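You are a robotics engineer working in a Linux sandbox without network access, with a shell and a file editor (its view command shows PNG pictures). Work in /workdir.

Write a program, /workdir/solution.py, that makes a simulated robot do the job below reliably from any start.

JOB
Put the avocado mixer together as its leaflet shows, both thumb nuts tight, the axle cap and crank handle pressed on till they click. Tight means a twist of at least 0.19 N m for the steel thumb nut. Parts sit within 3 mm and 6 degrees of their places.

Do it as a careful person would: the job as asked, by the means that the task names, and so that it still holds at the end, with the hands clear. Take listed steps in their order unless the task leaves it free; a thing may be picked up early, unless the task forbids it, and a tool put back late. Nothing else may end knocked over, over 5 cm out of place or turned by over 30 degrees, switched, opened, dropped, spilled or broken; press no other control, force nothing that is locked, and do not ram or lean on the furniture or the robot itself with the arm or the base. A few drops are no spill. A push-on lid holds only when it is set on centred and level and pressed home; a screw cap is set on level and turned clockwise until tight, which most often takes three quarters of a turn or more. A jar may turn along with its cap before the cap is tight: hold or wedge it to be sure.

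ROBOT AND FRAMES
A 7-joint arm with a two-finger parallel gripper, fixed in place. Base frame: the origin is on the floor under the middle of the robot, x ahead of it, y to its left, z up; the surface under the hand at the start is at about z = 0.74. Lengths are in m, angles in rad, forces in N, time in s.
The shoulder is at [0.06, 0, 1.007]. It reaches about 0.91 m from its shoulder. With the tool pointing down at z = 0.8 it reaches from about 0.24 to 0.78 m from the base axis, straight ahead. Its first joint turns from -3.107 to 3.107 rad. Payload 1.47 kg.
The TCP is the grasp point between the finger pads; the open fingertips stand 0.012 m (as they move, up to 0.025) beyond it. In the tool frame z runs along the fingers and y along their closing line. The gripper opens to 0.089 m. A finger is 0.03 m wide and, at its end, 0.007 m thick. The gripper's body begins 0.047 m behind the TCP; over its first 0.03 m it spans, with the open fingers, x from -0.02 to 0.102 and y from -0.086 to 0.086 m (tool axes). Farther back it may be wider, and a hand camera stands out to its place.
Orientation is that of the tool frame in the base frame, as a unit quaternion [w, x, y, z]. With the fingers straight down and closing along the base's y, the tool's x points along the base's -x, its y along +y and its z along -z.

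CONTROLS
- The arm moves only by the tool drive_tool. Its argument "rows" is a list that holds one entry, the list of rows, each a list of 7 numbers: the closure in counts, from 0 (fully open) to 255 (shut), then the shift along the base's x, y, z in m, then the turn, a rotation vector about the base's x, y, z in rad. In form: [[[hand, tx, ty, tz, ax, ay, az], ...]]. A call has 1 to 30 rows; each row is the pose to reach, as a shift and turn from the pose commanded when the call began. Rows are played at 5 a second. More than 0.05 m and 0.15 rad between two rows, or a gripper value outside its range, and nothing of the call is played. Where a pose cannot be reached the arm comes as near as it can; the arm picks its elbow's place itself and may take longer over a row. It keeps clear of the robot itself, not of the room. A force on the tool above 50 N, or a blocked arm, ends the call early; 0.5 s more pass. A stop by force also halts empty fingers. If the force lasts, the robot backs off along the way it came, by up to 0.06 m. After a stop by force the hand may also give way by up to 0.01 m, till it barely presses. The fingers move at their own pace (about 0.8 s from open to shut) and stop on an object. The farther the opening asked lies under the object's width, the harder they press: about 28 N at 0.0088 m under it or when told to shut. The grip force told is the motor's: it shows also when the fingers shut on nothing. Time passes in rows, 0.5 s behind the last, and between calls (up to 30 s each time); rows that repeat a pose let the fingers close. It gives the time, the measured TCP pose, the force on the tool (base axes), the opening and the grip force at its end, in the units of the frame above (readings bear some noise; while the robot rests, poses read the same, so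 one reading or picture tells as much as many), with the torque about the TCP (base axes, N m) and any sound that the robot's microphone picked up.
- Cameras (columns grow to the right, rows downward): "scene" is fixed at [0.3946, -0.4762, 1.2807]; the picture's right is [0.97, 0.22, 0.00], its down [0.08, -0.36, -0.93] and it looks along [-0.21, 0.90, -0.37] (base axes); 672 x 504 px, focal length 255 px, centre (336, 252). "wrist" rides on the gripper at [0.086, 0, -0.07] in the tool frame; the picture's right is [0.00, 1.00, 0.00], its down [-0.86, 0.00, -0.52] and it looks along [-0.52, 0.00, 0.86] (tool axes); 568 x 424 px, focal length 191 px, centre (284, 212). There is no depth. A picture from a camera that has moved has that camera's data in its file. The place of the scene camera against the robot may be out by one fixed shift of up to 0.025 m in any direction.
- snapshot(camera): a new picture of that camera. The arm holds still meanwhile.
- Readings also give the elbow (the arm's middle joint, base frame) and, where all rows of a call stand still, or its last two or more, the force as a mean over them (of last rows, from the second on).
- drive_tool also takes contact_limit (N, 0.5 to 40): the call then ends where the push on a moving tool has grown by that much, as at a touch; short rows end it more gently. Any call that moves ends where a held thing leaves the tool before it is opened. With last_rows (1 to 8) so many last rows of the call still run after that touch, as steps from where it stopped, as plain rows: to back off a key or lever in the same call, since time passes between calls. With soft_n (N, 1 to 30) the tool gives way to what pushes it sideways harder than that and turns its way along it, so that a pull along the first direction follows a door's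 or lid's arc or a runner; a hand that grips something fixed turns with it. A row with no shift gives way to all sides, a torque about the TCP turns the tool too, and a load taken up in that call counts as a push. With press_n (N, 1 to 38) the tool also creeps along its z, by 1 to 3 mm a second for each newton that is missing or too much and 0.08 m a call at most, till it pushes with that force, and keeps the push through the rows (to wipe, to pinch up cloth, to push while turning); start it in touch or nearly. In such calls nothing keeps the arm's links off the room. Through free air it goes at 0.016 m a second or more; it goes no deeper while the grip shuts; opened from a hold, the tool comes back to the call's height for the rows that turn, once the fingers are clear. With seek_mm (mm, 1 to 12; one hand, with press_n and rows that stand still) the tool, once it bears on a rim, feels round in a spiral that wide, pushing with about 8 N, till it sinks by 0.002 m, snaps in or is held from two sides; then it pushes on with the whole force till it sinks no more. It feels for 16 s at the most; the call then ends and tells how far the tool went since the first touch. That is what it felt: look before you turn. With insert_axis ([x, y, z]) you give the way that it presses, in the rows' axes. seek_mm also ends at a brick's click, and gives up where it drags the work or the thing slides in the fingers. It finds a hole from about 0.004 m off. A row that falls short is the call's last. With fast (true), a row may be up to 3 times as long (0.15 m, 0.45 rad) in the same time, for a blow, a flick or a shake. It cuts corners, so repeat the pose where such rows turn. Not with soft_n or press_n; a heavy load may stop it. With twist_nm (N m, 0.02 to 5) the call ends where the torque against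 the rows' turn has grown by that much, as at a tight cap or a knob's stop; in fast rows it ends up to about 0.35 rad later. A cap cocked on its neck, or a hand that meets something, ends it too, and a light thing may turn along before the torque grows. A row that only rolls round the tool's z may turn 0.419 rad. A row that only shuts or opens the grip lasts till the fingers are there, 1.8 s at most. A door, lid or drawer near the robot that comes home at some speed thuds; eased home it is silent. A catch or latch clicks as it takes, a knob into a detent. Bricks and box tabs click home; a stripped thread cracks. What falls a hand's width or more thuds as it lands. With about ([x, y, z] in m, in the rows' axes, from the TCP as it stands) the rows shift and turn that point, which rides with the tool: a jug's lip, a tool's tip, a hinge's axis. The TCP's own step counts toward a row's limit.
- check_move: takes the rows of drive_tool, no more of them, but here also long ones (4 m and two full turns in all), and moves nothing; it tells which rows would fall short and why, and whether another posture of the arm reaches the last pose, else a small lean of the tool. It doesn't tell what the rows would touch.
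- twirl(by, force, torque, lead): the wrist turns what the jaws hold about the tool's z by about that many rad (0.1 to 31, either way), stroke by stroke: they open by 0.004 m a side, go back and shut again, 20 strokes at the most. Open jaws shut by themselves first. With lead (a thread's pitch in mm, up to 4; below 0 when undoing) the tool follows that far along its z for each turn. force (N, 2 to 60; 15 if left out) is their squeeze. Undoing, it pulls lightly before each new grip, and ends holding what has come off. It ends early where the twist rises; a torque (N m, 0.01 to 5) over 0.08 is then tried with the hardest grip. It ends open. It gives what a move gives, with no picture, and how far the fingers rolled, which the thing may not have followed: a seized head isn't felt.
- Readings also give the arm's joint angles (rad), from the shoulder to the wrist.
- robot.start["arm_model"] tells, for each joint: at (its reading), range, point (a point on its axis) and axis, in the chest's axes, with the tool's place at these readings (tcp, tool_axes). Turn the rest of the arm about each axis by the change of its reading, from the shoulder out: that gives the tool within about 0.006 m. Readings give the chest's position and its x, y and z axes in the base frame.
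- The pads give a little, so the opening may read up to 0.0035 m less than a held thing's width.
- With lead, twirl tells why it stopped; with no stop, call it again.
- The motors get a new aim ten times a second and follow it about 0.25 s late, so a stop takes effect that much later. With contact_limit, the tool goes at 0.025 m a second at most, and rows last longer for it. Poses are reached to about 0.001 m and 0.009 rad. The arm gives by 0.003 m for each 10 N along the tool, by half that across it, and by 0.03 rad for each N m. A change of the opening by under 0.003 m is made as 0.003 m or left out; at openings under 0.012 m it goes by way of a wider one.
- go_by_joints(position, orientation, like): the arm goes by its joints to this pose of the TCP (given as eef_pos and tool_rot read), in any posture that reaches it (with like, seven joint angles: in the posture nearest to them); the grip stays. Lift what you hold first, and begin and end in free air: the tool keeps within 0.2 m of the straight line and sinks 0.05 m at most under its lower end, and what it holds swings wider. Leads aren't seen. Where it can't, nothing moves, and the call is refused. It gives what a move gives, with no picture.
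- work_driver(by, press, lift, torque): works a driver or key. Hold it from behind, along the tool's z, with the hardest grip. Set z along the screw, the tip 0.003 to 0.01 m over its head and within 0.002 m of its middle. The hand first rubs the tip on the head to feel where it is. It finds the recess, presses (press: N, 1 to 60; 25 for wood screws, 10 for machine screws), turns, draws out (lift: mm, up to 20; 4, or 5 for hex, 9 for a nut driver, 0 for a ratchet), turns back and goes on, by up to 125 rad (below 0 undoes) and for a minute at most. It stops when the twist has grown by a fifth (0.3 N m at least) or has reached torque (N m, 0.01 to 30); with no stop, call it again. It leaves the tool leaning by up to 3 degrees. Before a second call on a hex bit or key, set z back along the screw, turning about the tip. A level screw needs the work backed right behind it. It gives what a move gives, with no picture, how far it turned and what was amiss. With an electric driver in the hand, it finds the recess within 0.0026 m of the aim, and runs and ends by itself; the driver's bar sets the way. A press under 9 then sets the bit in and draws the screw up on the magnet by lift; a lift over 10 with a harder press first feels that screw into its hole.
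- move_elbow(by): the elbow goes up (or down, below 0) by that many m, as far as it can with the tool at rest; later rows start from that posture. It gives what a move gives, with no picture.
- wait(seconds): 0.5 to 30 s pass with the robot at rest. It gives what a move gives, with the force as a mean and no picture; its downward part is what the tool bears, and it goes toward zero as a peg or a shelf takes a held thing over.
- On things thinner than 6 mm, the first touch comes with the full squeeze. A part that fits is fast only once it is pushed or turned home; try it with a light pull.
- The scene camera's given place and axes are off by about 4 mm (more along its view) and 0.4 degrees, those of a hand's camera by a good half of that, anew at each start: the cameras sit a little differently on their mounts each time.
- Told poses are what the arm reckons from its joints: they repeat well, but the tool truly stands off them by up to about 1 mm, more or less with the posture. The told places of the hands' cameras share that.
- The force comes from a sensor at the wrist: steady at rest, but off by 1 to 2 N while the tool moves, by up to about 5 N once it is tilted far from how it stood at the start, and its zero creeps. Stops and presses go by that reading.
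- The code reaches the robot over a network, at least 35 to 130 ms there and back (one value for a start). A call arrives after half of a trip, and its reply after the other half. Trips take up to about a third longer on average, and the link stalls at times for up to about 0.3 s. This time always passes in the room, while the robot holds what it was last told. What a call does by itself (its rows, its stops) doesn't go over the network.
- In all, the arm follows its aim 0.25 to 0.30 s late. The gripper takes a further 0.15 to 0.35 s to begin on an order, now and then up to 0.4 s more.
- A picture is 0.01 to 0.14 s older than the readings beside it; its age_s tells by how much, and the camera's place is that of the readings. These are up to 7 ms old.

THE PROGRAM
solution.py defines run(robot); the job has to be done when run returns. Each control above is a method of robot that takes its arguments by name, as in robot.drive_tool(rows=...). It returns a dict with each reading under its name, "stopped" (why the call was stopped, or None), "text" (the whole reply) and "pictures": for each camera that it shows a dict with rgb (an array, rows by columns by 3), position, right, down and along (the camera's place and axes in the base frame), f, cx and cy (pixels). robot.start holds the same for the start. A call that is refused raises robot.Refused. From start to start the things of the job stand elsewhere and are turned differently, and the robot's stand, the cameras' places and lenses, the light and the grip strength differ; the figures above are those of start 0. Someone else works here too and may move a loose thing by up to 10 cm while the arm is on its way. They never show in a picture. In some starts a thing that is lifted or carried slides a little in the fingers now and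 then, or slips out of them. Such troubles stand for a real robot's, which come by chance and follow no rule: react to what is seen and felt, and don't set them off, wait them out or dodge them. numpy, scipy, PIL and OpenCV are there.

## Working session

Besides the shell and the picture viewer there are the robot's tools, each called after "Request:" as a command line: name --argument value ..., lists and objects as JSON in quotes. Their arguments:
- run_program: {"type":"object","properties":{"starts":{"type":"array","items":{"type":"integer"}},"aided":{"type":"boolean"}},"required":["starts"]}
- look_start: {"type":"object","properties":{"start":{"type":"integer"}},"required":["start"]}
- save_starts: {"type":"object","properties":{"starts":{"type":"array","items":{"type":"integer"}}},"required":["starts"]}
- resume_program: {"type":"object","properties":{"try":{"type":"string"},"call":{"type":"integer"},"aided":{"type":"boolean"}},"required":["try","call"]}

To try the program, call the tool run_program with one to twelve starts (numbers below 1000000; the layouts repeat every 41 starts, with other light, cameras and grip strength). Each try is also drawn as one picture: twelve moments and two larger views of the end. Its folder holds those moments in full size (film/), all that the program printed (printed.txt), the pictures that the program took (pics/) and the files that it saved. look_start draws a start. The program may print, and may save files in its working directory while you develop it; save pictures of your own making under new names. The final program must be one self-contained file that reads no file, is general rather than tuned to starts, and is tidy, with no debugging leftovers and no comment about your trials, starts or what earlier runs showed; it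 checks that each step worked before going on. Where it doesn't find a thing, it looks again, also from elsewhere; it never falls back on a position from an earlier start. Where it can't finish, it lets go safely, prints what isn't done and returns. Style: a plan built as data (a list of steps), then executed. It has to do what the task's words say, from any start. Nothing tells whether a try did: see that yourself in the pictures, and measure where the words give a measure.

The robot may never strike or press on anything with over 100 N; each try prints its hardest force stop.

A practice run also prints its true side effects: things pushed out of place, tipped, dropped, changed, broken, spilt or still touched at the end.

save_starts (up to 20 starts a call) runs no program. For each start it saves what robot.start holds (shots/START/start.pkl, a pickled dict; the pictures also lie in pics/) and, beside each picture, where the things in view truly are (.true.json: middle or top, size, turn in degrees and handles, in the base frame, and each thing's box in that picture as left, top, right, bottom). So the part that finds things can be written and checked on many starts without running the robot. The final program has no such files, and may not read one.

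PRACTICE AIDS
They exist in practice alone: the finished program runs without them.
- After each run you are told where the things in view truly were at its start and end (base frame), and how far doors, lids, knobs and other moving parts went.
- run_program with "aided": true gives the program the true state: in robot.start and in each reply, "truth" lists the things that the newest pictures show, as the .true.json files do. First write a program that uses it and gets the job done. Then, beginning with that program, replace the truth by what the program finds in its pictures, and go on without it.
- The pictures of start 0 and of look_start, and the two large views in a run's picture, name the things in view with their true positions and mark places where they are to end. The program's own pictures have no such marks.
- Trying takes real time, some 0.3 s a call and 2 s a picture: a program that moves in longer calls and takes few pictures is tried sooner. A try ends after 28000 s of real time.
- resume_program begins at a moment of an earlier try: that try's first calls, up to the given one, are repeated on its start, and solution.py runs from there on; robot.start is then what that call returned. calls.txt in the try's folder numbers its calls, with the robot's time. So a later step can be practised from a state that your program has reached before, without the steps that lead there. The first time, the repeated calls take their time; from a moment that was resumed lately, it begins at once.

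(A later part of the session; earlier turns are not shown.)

```bash
cd /workdir/dev && cat ed.py rl.py p8.py drop.py q1.py build.py sm.py; cat devrun.py | head -80
```

```text
def sub(f,a,b,n=1):
    f='/workdir/dev/'+(f if '.' in f else [g for g in __import__('glob').glob('src/*.py',root_dir='/workdir/dev') if f in g][0])
    s=open(f).read(); assert s.count(a)>=1,(f,a); assert n==0 or s.count(a)==1,('many',f,a); open(f,'w').write(s.replace(a,b))
def between(f,a,b,new):
    f='/workdir/dev/'+(f if '.' in f else [g for g in __import__('glob').glob('src/*.py',root_dir='/workdir/dev') if f in g][0])
    s=open(f).read(); i=s.index(a); j=s.index(b,i+1) if b else len(s); open(f,'w').write(s[:i]+new+s[j:])
# helpers for looking at a run's pictures: pic(run,n) is the n-th snapshot (p-number in the log)
from tf import *
def files(run): return [f[:-4] for f in sorted(glob.glob(f'/workdir/runs/{run}/pics/*wrist.png'),key=lambda f:int(f.split('/')[-1].split('_')[0]))]
def state(run,k):
    s=pickle.load(open(f'/workdir/runs/{run}/state{k}.pkl','rb')); B=Bench(); M=np.load(f'/workdir/runs/{run}/maps.npz')
    B.top,B.bare,B.searched,B.ground=(M[k] for k in('top','bare','searched','ground'))
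    P=lambda r:r and Pose(*r)
    for n,(po,se,h,fit,ls) in s['parts'].items():
        p=B.parts[n]; p.pose,p.seat,p.handled,p.fit,p.last_seen=P(po),P(se),h,fit,ls
    return B,P(s['corr']),s
def view(run,n,corr=Pose(),op=.03,extra=(),first=0):
    fs=files(run); p=load(fs[n-first-(0 if fs[0].split('/')[-1].startswith('000') else 1)]); t=View(p).told@MOUNT.inverse()
    v=View(p,corr,[(hand_shape(op),t),*extra]); v.tool=t; return v
def room_pic(B,extra=()):
    im=np.zeros(B.top.shape+(3,),np.uint8); im[B.top]=(70,70,70); im[B.bare]=(90,120,200); im[B.ground>TABLE+.001]=(200,120,60); im[B.ground>TABLE+.03]=(255,60,60)
    im[covered(B.bulks())>0]=(60,200,60)
    for r in (.25,.64,.7,.8): cv2.circle(im,WORLD.cells(SHOULDER)[::-1].tolist(),int(r/WORLD.step),(255,255,255),1)
    return im[420:,420:][::-1,::-1]
def shots(run):
    f=open(f'/workdir/runs/{run}/shots.pkl','rb'); out={}
    while True:
        try: p,c,t=pickle.load(f); out[p]=(c,t)
        except EOFError: return out
from rl import *
log=lambda *a:None
import tf; tf.log=log
def lie(part,rest,yaw,at):
    p=Pose(R=turn(UP*yaw)@lying(*rest))
    return p.shifted(at_height(at,TABLE)-at_height(p(part.shape.middle),p(part.shape.corners)[:,2].min()))
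class Done(Exception): pass
def fetch(B,k,pose):
    step=PLAN[k]; part=B.parts[step.part]; part.pose=pose; part.handled=True
    F=Fitter.__new__(Fitter); F.bench=B; F.planner=Planner(B); st={'n':0}
    class E:
        def locate(s,p): pass
        def survey(s,a): raise Done
    F.eye=E()
    def pick(p,g): st['g']=g; st['n']+=1
    def put(tool):
        q=tool@st['g'].tool.inverse()
        if part.period<=HEX and q.tilt<part.shape.tipping*.6: q=q.turned(turn_vector(turn_between(q.axis,UP)))
        part.pose=q.shifted(UP*(TABLE-q(part.shape.corners)[:,2].min()))
    F.pick,F.put_down=pick,put
    try: F.fetch(part,step); return str(st['n'])
    except (Done,Trouble): return '-'
run=sys.argv[1]
for k in map(int,sys.argv[2:]):
    B,c,s=state(run,k); part=B.parts[PLAN[k].part]
    spots=Planner(B).free_spots(part,B.stand.pose.p); at=spots[0][2].p
    for rest in part.rests:
        n=1 if part.period<=HEX and rest[1] in (0,180) else 8
        print('X',k,part.name,rest,'r %.2f'%radius(at),' '.join(fetch(B,k,lie(part,rest,azimuth(at)+y*45*DEG,at)) for y in range(n)),flush=True)
_bring=Fitter.bring
def _drop(self,step):
    if step.part in DROP:
        DROP.remove(step.part); arm,pilot=self.arm,self.pilot; part=pilot.part
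        spot=self.planner.free_spots(part,SHOULDER+.5*heading(azimuth(self.bench.stand.pose.p)-.3))[0][2].p
        tool=pointing_down(spot+UP*(part.shape.height+.02),azimuth(spot)+DROP_ROLL*DEG,25*DEG)
        pilot.go_over(tool,down=True); arm.held_width=0; arm.set_opening(.04); arm.rest()
        raise Trouble('dev drop')
    return _bring(self,step)
Fitter.bring=_drop
from rl import *
run='041_start35'; B,corr,s=state(run,0); part=B.parts['crank arm']; print(part.pose and part.middle.round(3), s['direction']/DEG)
V=[view(run,n,corr,.0888) for n in range(1,10)]
T=np.array([-.201,.341,.755]); print('searched',WORLD.read(B.searched,T),'top',WORLD.read(B.top,T))
ims=[]
for v in best_views(V,T,4):
    u=v.pixels(T[None])[0].round().astype(int); print(u,np.linalg.norm(v.pose.p-T).round(2))
    pad=lambda im:cv2.resize(cv2.copyMakeBorder(im,50,50,50,50,0)[u[1]:u[1]+100,u[0]:u[0]+100],None,fx=3,fy=3)
    ims.append(np.vstack([pad(v.smooth[...,::-1].astype(np.uint8)),pad(np.dstack([v.colours['black']*v.clear]*3))]))
cv2.imwrite('/tmp/a.png',np.hstack(ims))
part.pose=None
for sc,p in itertools.islice(B.candidates(part,V,T,.04),3): print('near %.3f'%sc,p(part.shape.middle).round(3),round(p.tilt/DEG),round(p.yaw/DEG))
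print([(round(a,2),p.p[:2].round(2).tolist()) for a,p in guesses(part,V,T,.04,B.levels(part,T,.04))[:3]])
for sc,p in itertools.islice(B.candidates(part,V,SHOULDER+.45*heading(s['direction']),.6),5): print('all %.3f'%sc,p(part.shape.middle).round(3),round(p.tilt/DEG),round(p.yaw/DEG))
import glob,sys,os,re
os.chdir('/workdir/dev')
src=''.join(open(f).read() for f in sorted(glob.glob('src/*.py')))
if '--final' in sys.argv:
    out=''.join(re.sub(r'  #F$','',l.rstrip('\n'))+'\n' for l in src.splitlines(True) if not l.rstrip().endswith('#D'))
else:
    out=''.join(l for l in src.splitlines(True) if not l.rstrip().endswith('#F'))+'\n\n'+open('devrun.py').read()+'\n'+'\n'.join(a if '=' in a else open(a).read() for a in sys.argv[1:])+'\n'
compile(out,'solution.py','exec')
open('../solution.py','w').write(out)
# compact summary of a run's logs: python sm.py 022 [starts]
import sys,glob,re
import numpy as np
for d in sorted(glob.glob(f'/workdir/runs/{sys.argv[1]}_start*'),key=lambda d:int(d.split('start')[1])):
    if len(sys.argv)>2 and d.split('start')[1] not in sys.argv[2:]: continue
    L=open(d+'/log.txt').read().split('\n'); print('#####',d.split('/')[-1]); head='prep'; shown=None; n=0; gaps=0
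    for i,l in enumerate(L):
        s=l.strip(); show=False
        if s.startswith('=='): head=' '.join(s.split()[1:-2]); gaps=0; n=0
        if s.startswith('gap'): gaps+=1; show=gaps>1 or (L[i+1].strip().split() or [''])[0] in('gap','twist','seek')
        if s.startswith(('TROUBLE','seek','tighten','not at','twist','NOTE')) or (s.startswith('>>') and 'out of reach, approached as far as the arm can row 1' not in s and 'heard snap' not in s): show=True
        if s.startswith('calibration') and 'missing []' not in s: show=True
        if s.startswith('press') and not L[i+1].strip().startswith(('press','>>')): show=True
        m=re.search(r'ERR \[([^\]]*)\]',s)
        if m and np.abs([float(x) for x in m.group(1).split()]).max()>2.6: show=True
        if s.startswith('located') and float(s.split('fit ')[1][:4])<.36: show=True
        if s.startswith('stand jump') and float(s.split()[2])>2 and head!='prep': show=True
        if s.startswith('plan') and 'pitch' in s and abs(float(s.split('pitch ')[1].split()[0]))>20: show=True
        if s.startswith('seated?'):
            a,b=map(float,s.split()[1:3]); show=a<.33 or b>1.1*a or float(s.split()[-1])>3.5
        if s.startswith('hold '):
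            a,b=map(float,s.split()[1:3]); show=a<.3 or b>1.06*a
        if show:
            n+=1
            if n>12: continue
            if shown!=head: print(' ['+head+']'); shown=head
            print('   ',re.sub(r'\s+',' ',s)[:125])
import pickle,os,time,sys
import re
SEEN={'text','time_s','eef_pos','tool_rot','wrist_force','ft_torque','gripper_width','gripper_force','joint angles','elbow',"joints allow a turn about the tool's z of",'chest position','chest axes','truth','pictures','taken','mean force'}
SHOTS=open('shots.pkl','wb')
STOP=None
LOG=open('log.txt','w',buffering=1)
DEV={'calls':0,'truth':[],'t':0,'robot':None}
TN={'stand':'mixer stand','bowl':'mixer bowl','paddle':'mashing paddle','bushing':'brass bushing','first sleeve':'spacer sleeve','second sleeve':'spacer sleeve','first nut':'steel thumb nut','second nut':'steel thumb nut','cap':'axle cap','handle':'crank handle'}
def log(*a):
    print(*a,file=LOG)
    if 'TROUBLE' in str(a[0]): print('[%s c%d]'%(DEV.get('part'),DEV['calls']),*[str(x)[:90] for x in a])
def _wrap(robot):
    for name in ('drive_tool','snapshot','wait','move_elbow','go_by_joints'):
        def f(*a,_f=getattr(robot,name),_n=name,**k):
            DEV['calls']+=1; r=_f(*a,**k); DEV['t']=r.get('time_s',DEV['t'])
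            if _n=='snapshot': DEV['truth']=r.get('truth',[]); DEV['pics']=DEV.get('pics',0)+1
            if _n=='snapshot': pickle.dump((DEV['pics'],DEV['calls'],DEV['truth']),SHOTS); SHOTS.flush()
            for key in r:
                if key not in SEEN and not key.startswith('stopped'): log('     >>',DEV['calls'],key,str(r[key])[:100])
            if r.get('stopped') and not any(w in r['stopped'] for w in('as much as was asked','torque grew')): log('     >>',DEV['calls'],r['stopped'][:160])
            return r
        setattr(robot,name,f)
def dev_err(part,pose):
    tr=[t for t in DEV['truth'] if t['name']==TN.get(part.name,part.name)]
    if not tr or pose is None: return ''
    c=pose(part.shape.corners); c=(c.min(0)+c.max(0))/2
    t=min(tr,key=lambda t:np.linalg.norm(c-t['centre']))
    return 'ERR %s tilt %.0f/%s'%(((c-t['centre'])/MM).round(1),pose.tilt/DEG,t.get('tilt'))+(' dyaw %.1f'%(wrap(pose.yaw-t['yaw']*DEG,part.period)/DEG) if part.period else '')
def _after(cls,name,fn):
    old=getattr(cls,name)
    def f(self,*a,**k):
        r=old(self,*a,**k); fn(self,r,*a); return r
    setattr(cls,name,f)
_after(Eye,'locate',lambda s,r,p:log('   located c%d p%d'%(DEV['calls'],DEV['pics']),p.middle.round(3),'r %.2f fit %.2f'%(radius(p.middle),p.fit),dev_err(p,p.pose)))
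_after(Eye,'check_hold',lambda s,r:log('   in hand c%d p%d'%(DEV['calls'],DEV['pics']),dev_err(s.pilot.part,s.arm.here@s.pilot.hold)))
_after(Eye,'seated',lambda s,r,p,seat,v,*_:log('   seat c%d p%d'%(DEV['calls'],DEV['pics']),dev_err(p,seat),'stand',dev_err(s.bench.stand,s.bench.stand.pose)))
_after(Eye,'calibrate',lambda s,r:log('calibration',(s.correction.p/MM).round(2),(turn_vector(s.correction.R)/MM).round(1),'missing',[p.name for p in s.bench.parts.values() if not p.pose]))
def _raw(p): return p and (p.p,p.R)
def _pose(r): return r and Pose(*r)
def dev_step(F,left):
    DEV['part']=left[0].part; B=F.bench; k=len(PLAN)-len(left)
    log('== %d %s call %d t=%.0f cpu=%.0f'%(k,left[0].part,DEV['calls'],DEV['t'],time.process_time()))
    if 'maps' not in DEV: DEV['maps']=1; np.savez_compressed('maps.npz',top=B.top,bare=B.bare,searched=B.searched,ground=B.ground)
    pickle.dump(dict(k=k,calls=DEV['calls'],pics=DEV.get('pics',0),t=DEV['t'],corr=_raw(F.eye.correction),direction=F.eye.direction,closure=F.arm.closure,aim=_raw(F.arm.aim),
        parts={n:(_raw(p.pose),_raw(p.seat),p.handled,p.fit,p.last_seen) for n,p in B.parts.items()}),open(f'state{k}.pkl','wb'))
    if STOP is not None and k>=STOP: raise SystemExit
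def dev_resume(F,left):
    robot=F.arm.robot; _wrap(robot)
    if robot.start['time_s']<1: return False
    import glob
    S=[(pickle.load(open(f,'rb')),f) for f in sorted(glob.glob('/workdir/runs/*/state*.pkl'),key=os.path.getmtime) if int(f.split('/')[3][:3])>17]
    S=[(s,f) for s,f in S if abs(s['t']-robot.start['time_s'])<.35 and np.linalg.norm(s['aim'][0]-F.arm.here.p)<.004]
    s,f=S[-1]; B=F.bench; M=np.load(os.path.dirname(f)+'/maps.npz')
    B.top,B.bare,B.searched,B.ground=(M[k] for k in('top','bare','searched','ground'))
    for n,(po,se,h,fit,ls) in s['parts'].items():
        p=B.parts[n]; p.pose,p.seat,p.handled,p.fit,p.last_seen=_pose(po),_pose(se),h,fit,ls
    F.eye.correction,F.eye.direction,F.arm.closure,F.arm.aim=_pose(s['corr']),s['direction'],s['closure'],_pose(s['aim'])
    DEV.update(calls=s['calls'],pics=s['pics'],t=s['t']); del left[:s['k']]; log('resumed',f); return True
def dev_end(F):
    import resource
    print('t=%.0f calls=%d cpu=%.0f mem=%dM'%(DEV['t'],DEV['calls'],time.process_time(),resource.getrusage(0).ru_maxrss/1024))
```

```bash
cd /workdir && for f in runs/02[2-9]_*/log.txt runs/03*_*/log.txt runs/041_*/log.txt; do awk '/^==/{p=$3" "$4} /^   seek/{print p}' $f; done | sed 's/ call//' | sort | uniq -c; grep -n -A45 "crank arm call" runs/041_start35/log.txt | cut -c1-150 | head -70
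```

```text
      5 bowl
      2 bushing
      2 cap
      1 crank arm
      1 double gear
      5 gear deck
      1 handle
      6 paddle
      1 second nut
      4 short axle
      3 splash guard
      6 top plate
315:== 15 crank arm call 675 t=1142 cpu=76
316-     >> 679 out of reach, approached as far as the arm can row 1
317-   search crank arm 0.00
318-   not at crank arm [0.112 0.493 0.75 ] 0
319-     >> 684 out of reach, approached as far as the arm can row 1
320-     >> 687 out of reach, approached as far as the arm can row 1
321-   located c694 p129 [0.025 0.548 0.76 ] r 0.55 fit 0.36 ERR [225.6 206.9   4.1] tilt 13/19 dyaw -174.9
322-   plan crank arm 7 inf
323-   plan crank arm 31 inf
324-   plan crank arm 31 inf
325-   plan crank arm 31 inf
326-   plan crank arm 31 inf
327-   plan crank arm 31 inf
328-   plan crank arm 13 inf
329-     >> 704 out of reach, approached as far as the arm can row 1
330-pulls 18 [(1, 0), (-1, 180), (-1, 210), (-1, 180), (-1, 210), (-1, 210)]
331-  TROUBLE there is no way to take it to its place
332-   stand jump 1.5 fit 0.56
333-   seated? 0.19 0.21 [-0.7  0.7  2.8] [ 0.7 -1.1 56.3] tilt 1.4
334-   seat c718 p140 ERR [284.5 180.2 174. ] tilt 0/19 dyaw 7.0 stand ERR [0.6 0.2 0. ] tilt 0/0 dyaw -0.2
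335-     >> 724 out of reach, approached as far as the arm can row 1
336-     >> 727 out of reach, approached as far as the arm can row 1
337-     >> 730 out of reach, approached as far as the arm can row 1
338-     >> 733 out of reach, approached as far as the arm can row 1
339-   located c734 p146 [0.025 0.546 0.76 ] r 0.55 fit 0.35 ERR [225.5 204.6   4. ] tilt 13/19 dyaw -174.5
340-   plan crank arm 7 inf
341-   plan crank arm 31 inf
342-   plan crank arm 31 inf
343-   plan crank arm 31 inf
344-   plan crank arm 31 inf
345-   plan crank arm 31 inf
346-   plan crank arm 13 inf
347-     >> 744 out of reach, approached as far as the arm can row 1
348-pulls 19 [(-1, 240), (-1, 180), (-1, 210)]
349-  TROUBLE there is no way to take it to its place
350-     >> 754 stops so far 1
351-     >> 754 stopped in row 5: the arm was blocked (arm near the robot's body); the commanded pose is now the measured one
352-     >> 755 stops so far 2
353-     >> 755 stopped in row 2: the arm was blocked (arm near the robot's body); the commanded pose is now the measured one
354-     >> 756 stops so far 3
355-     >> 756 stopped in row 2: the arm was blocked (arm near the robot's body); the commanded pose is now the measured one
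356-     >> 757 stops so far 3
357-     >> 759 stops so far 3
358-   stand jump 0.1 fit 0.56
359-   seated? 0.19 0.22 [-0.9  0.3  1.2] [ 1.9 -1.7 56.6] tilt 6.4
360-   seat c760 p157 ERR [284.  180.5 174. ] tilt 0/19 dyaw 7.8 stand ERR [0.6 0.2 0. ] tilt 0/0 dyaw -0.3
```

```bash
cd /workdir && for f in runs/02[2-9]_*/log.txt runs/03*_*/log.txt runs/041_*/log.txt; do awk -v f=$f '/^==/{p=$3" "$4} /^   gap/{if(s){print f, p, g, "->", $0; s=0}; g=$0} /^   seek/{if(p ~ /paddle|axle/) s=1}' $f; done | sed 's/runs.//; s/.log.txt//' | cut -c1-150; sed -n 1,14p runs/041_start35/log.txt | cut -c1-150; sed -n 360,400p runs/041_start35/log.txt | cut -c1-150
```

```text
022_start1 paddle call    gap 27.4 [0.2 0.2] [-0.  -0.2 -0.1] clicks 0 ->    gap 26.2 [-1.  -0.3] [ 0.  -0.4 -0.1] clicks 0
024_start13 paddle call    gap 3.1 [ 0.4 -0.2] [0.6 0.4 1. ] clicks 0 ->    gap 2.3 [-0.4 -1.2] [-0.3  0.2  1.3] clicks 0
024_start13 paddle call    gap 1.9 [ 0.6 -0.2] [1.  0.  0.9] clicks 0 ->    gap 1.2 [ 0.9 -0.3] [0.9 1.6 5.2] clicks 0
024_start9 short axle    gap 3.6 [-0.4  0.5] [ 1.5 -0.1  0.6] clicks 0 ->    gap 1.3 [ 2.  -0.7] [-0.6  0.1  0.2] clicks 0
028_start11 paddle call    gap 4.1 [0.4 0.6] [0.2 1.  0.3]  ->    gap 3.2 [ 0.  -0.4] [0.2 0.3 0.2] 
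028_start11 paddle call    gap 2.1 [-0.7  0.2] [0.5 0.8 0.5]  ->    gap 1.3 [-1.6 -0.5] [1.6 1.4 6. ] 
028_start9 short axle    gap 3.8 [0.1 0.3] [-0.1 -0.3  0.6]  ->    gap 2.1 [-1.9  1.3] [ 0.7 -0.3  0.7] 
038_start4 short axle    gap 1.7 [-0.2 -0.3] [1.3 0.1 0.4]  ->    gap -0.5 [-0.4 -1.3] [1.4 3.9 5.5] 
039_start67 paddle call    gap 2.2 [ 0.  -0.1] [0.6 0.2 1. ]  ->    gap 1.1 [-0.8  0.2] [ 1.9 -0.8  4.3] 
041_start33 short axle    gap 2.5 [-0.7 -1.1] [-0.9 -0.3  1.7]  ->    gap -20.0 [-7.5 -8.9] [-2.9 -2.2  3.7] 
     >> 11 out of reach, approached as far as the arm can row 1
   holder peg board ('0.103', [-0.075, 0.39]) ('0.011', [-0.075, 0.39]) ('0.006', [-0.025, 0.39])
   holder axle block ('0.055', [0.42, 0.411]) ('0.034', [0.42, 0.411]) ('0.025', [0.429, 0.411])
   search top plate 0.54
calibration [-0.81  0.52  2.59] [ 0.7  5.9 -4.6] missing []
   stand jump 0.5 fit 0.61
pulls 72 [(1, 210), (1, 210), (1, 240), (1, 210), (1, 210), (1, 210)]
   dragged [1.1 7.9 0.2] [0.13, -0.06, 0.06]  w 7.4
   DRAG 1 [0.1064 0.6099] 82.7 [-0.0433 -0.0325] tool 115
   stand jump 9.5 fit 0.62
   DRAGGED [0.0794 0.5771] 92.2
pulls 37 [(-1, 60), (1, 210), (1, 240), (1, 240)]
   dragged [ -1.8 -10.2   1.7] [0.06, 0.03, 0.11]  w 7.4
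   DRAG -1 [0.0794 0.5771] 92.2 [0.0078 0.0092] tool 147
   seat c760 p157 ERR [284.  180.5 174. ] tilt 0/19 dyaw 7.8 stand ERR [0.6 0.2 0. ] tilt 0/0 dyaw -0.3
     >> 761 stops so far 3
     >> 763 stops so far 3
     >> 765 stops so far 3
     >> 766 out of reach, approached as far as the arm can row 1
     >> 766 stops so far 3
     >> 768 stops so far 3
     >> 769 out of reach, approached as far as the arm can row 1
     >> 769 stops so far 3
     >> 771 stops so far 3
     >> 772 out of reach, approached as far as the arm can row 1
     >> 772 stops so far 3
     >> 774 stops so far 3
     >> 775 out of reach, approached as far as the arm can row 1
     >> 775 stops so far 3
   located c776 p163 [0.025 0.546 0.76 ] r 0.55 fit 0.35 ERR [225.4 204.7   3.9] tilt 13/19 dyaw -174.6
   plan crank arm 7 inf
   plan crank arm 31 inf
   plan crank arm 31 inf
   plan crank arm 31 inf
   plan crank arm 31 inf
   plan crank arm 31 inf
   plan crank arm 13 inf
     >> 777 stops so far 3
     >> 779 stops so far 3
     >> 781 stops so far 3
     >> 783 stops so far 3
     >> 785 stops so far 3
     >> 786 out of reach, approached as far as the arm can row 1
     >> 786 stops so far 3
     >> 788 stops so far 3
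     >> 790 stops so far 3
     >> 792 stops so far 3
     >> 794 stops so far 3
pulls 19 [(-1, 150), (-1, 150), (-1, 180), (-1, 210), (-1, 240), (-1, 270)]
  TROUBLE there is no way to take it to its place
     >> 796 stops so far 3
     >> 797 stops so far 3
     >> 799 stops so far 3
   stand jump 0.2 fit 0.57
   seated? 0.19 0.21 [-0.8 -0.   1. ] [-0.3  0.6 55.2] tilt 1.5
```

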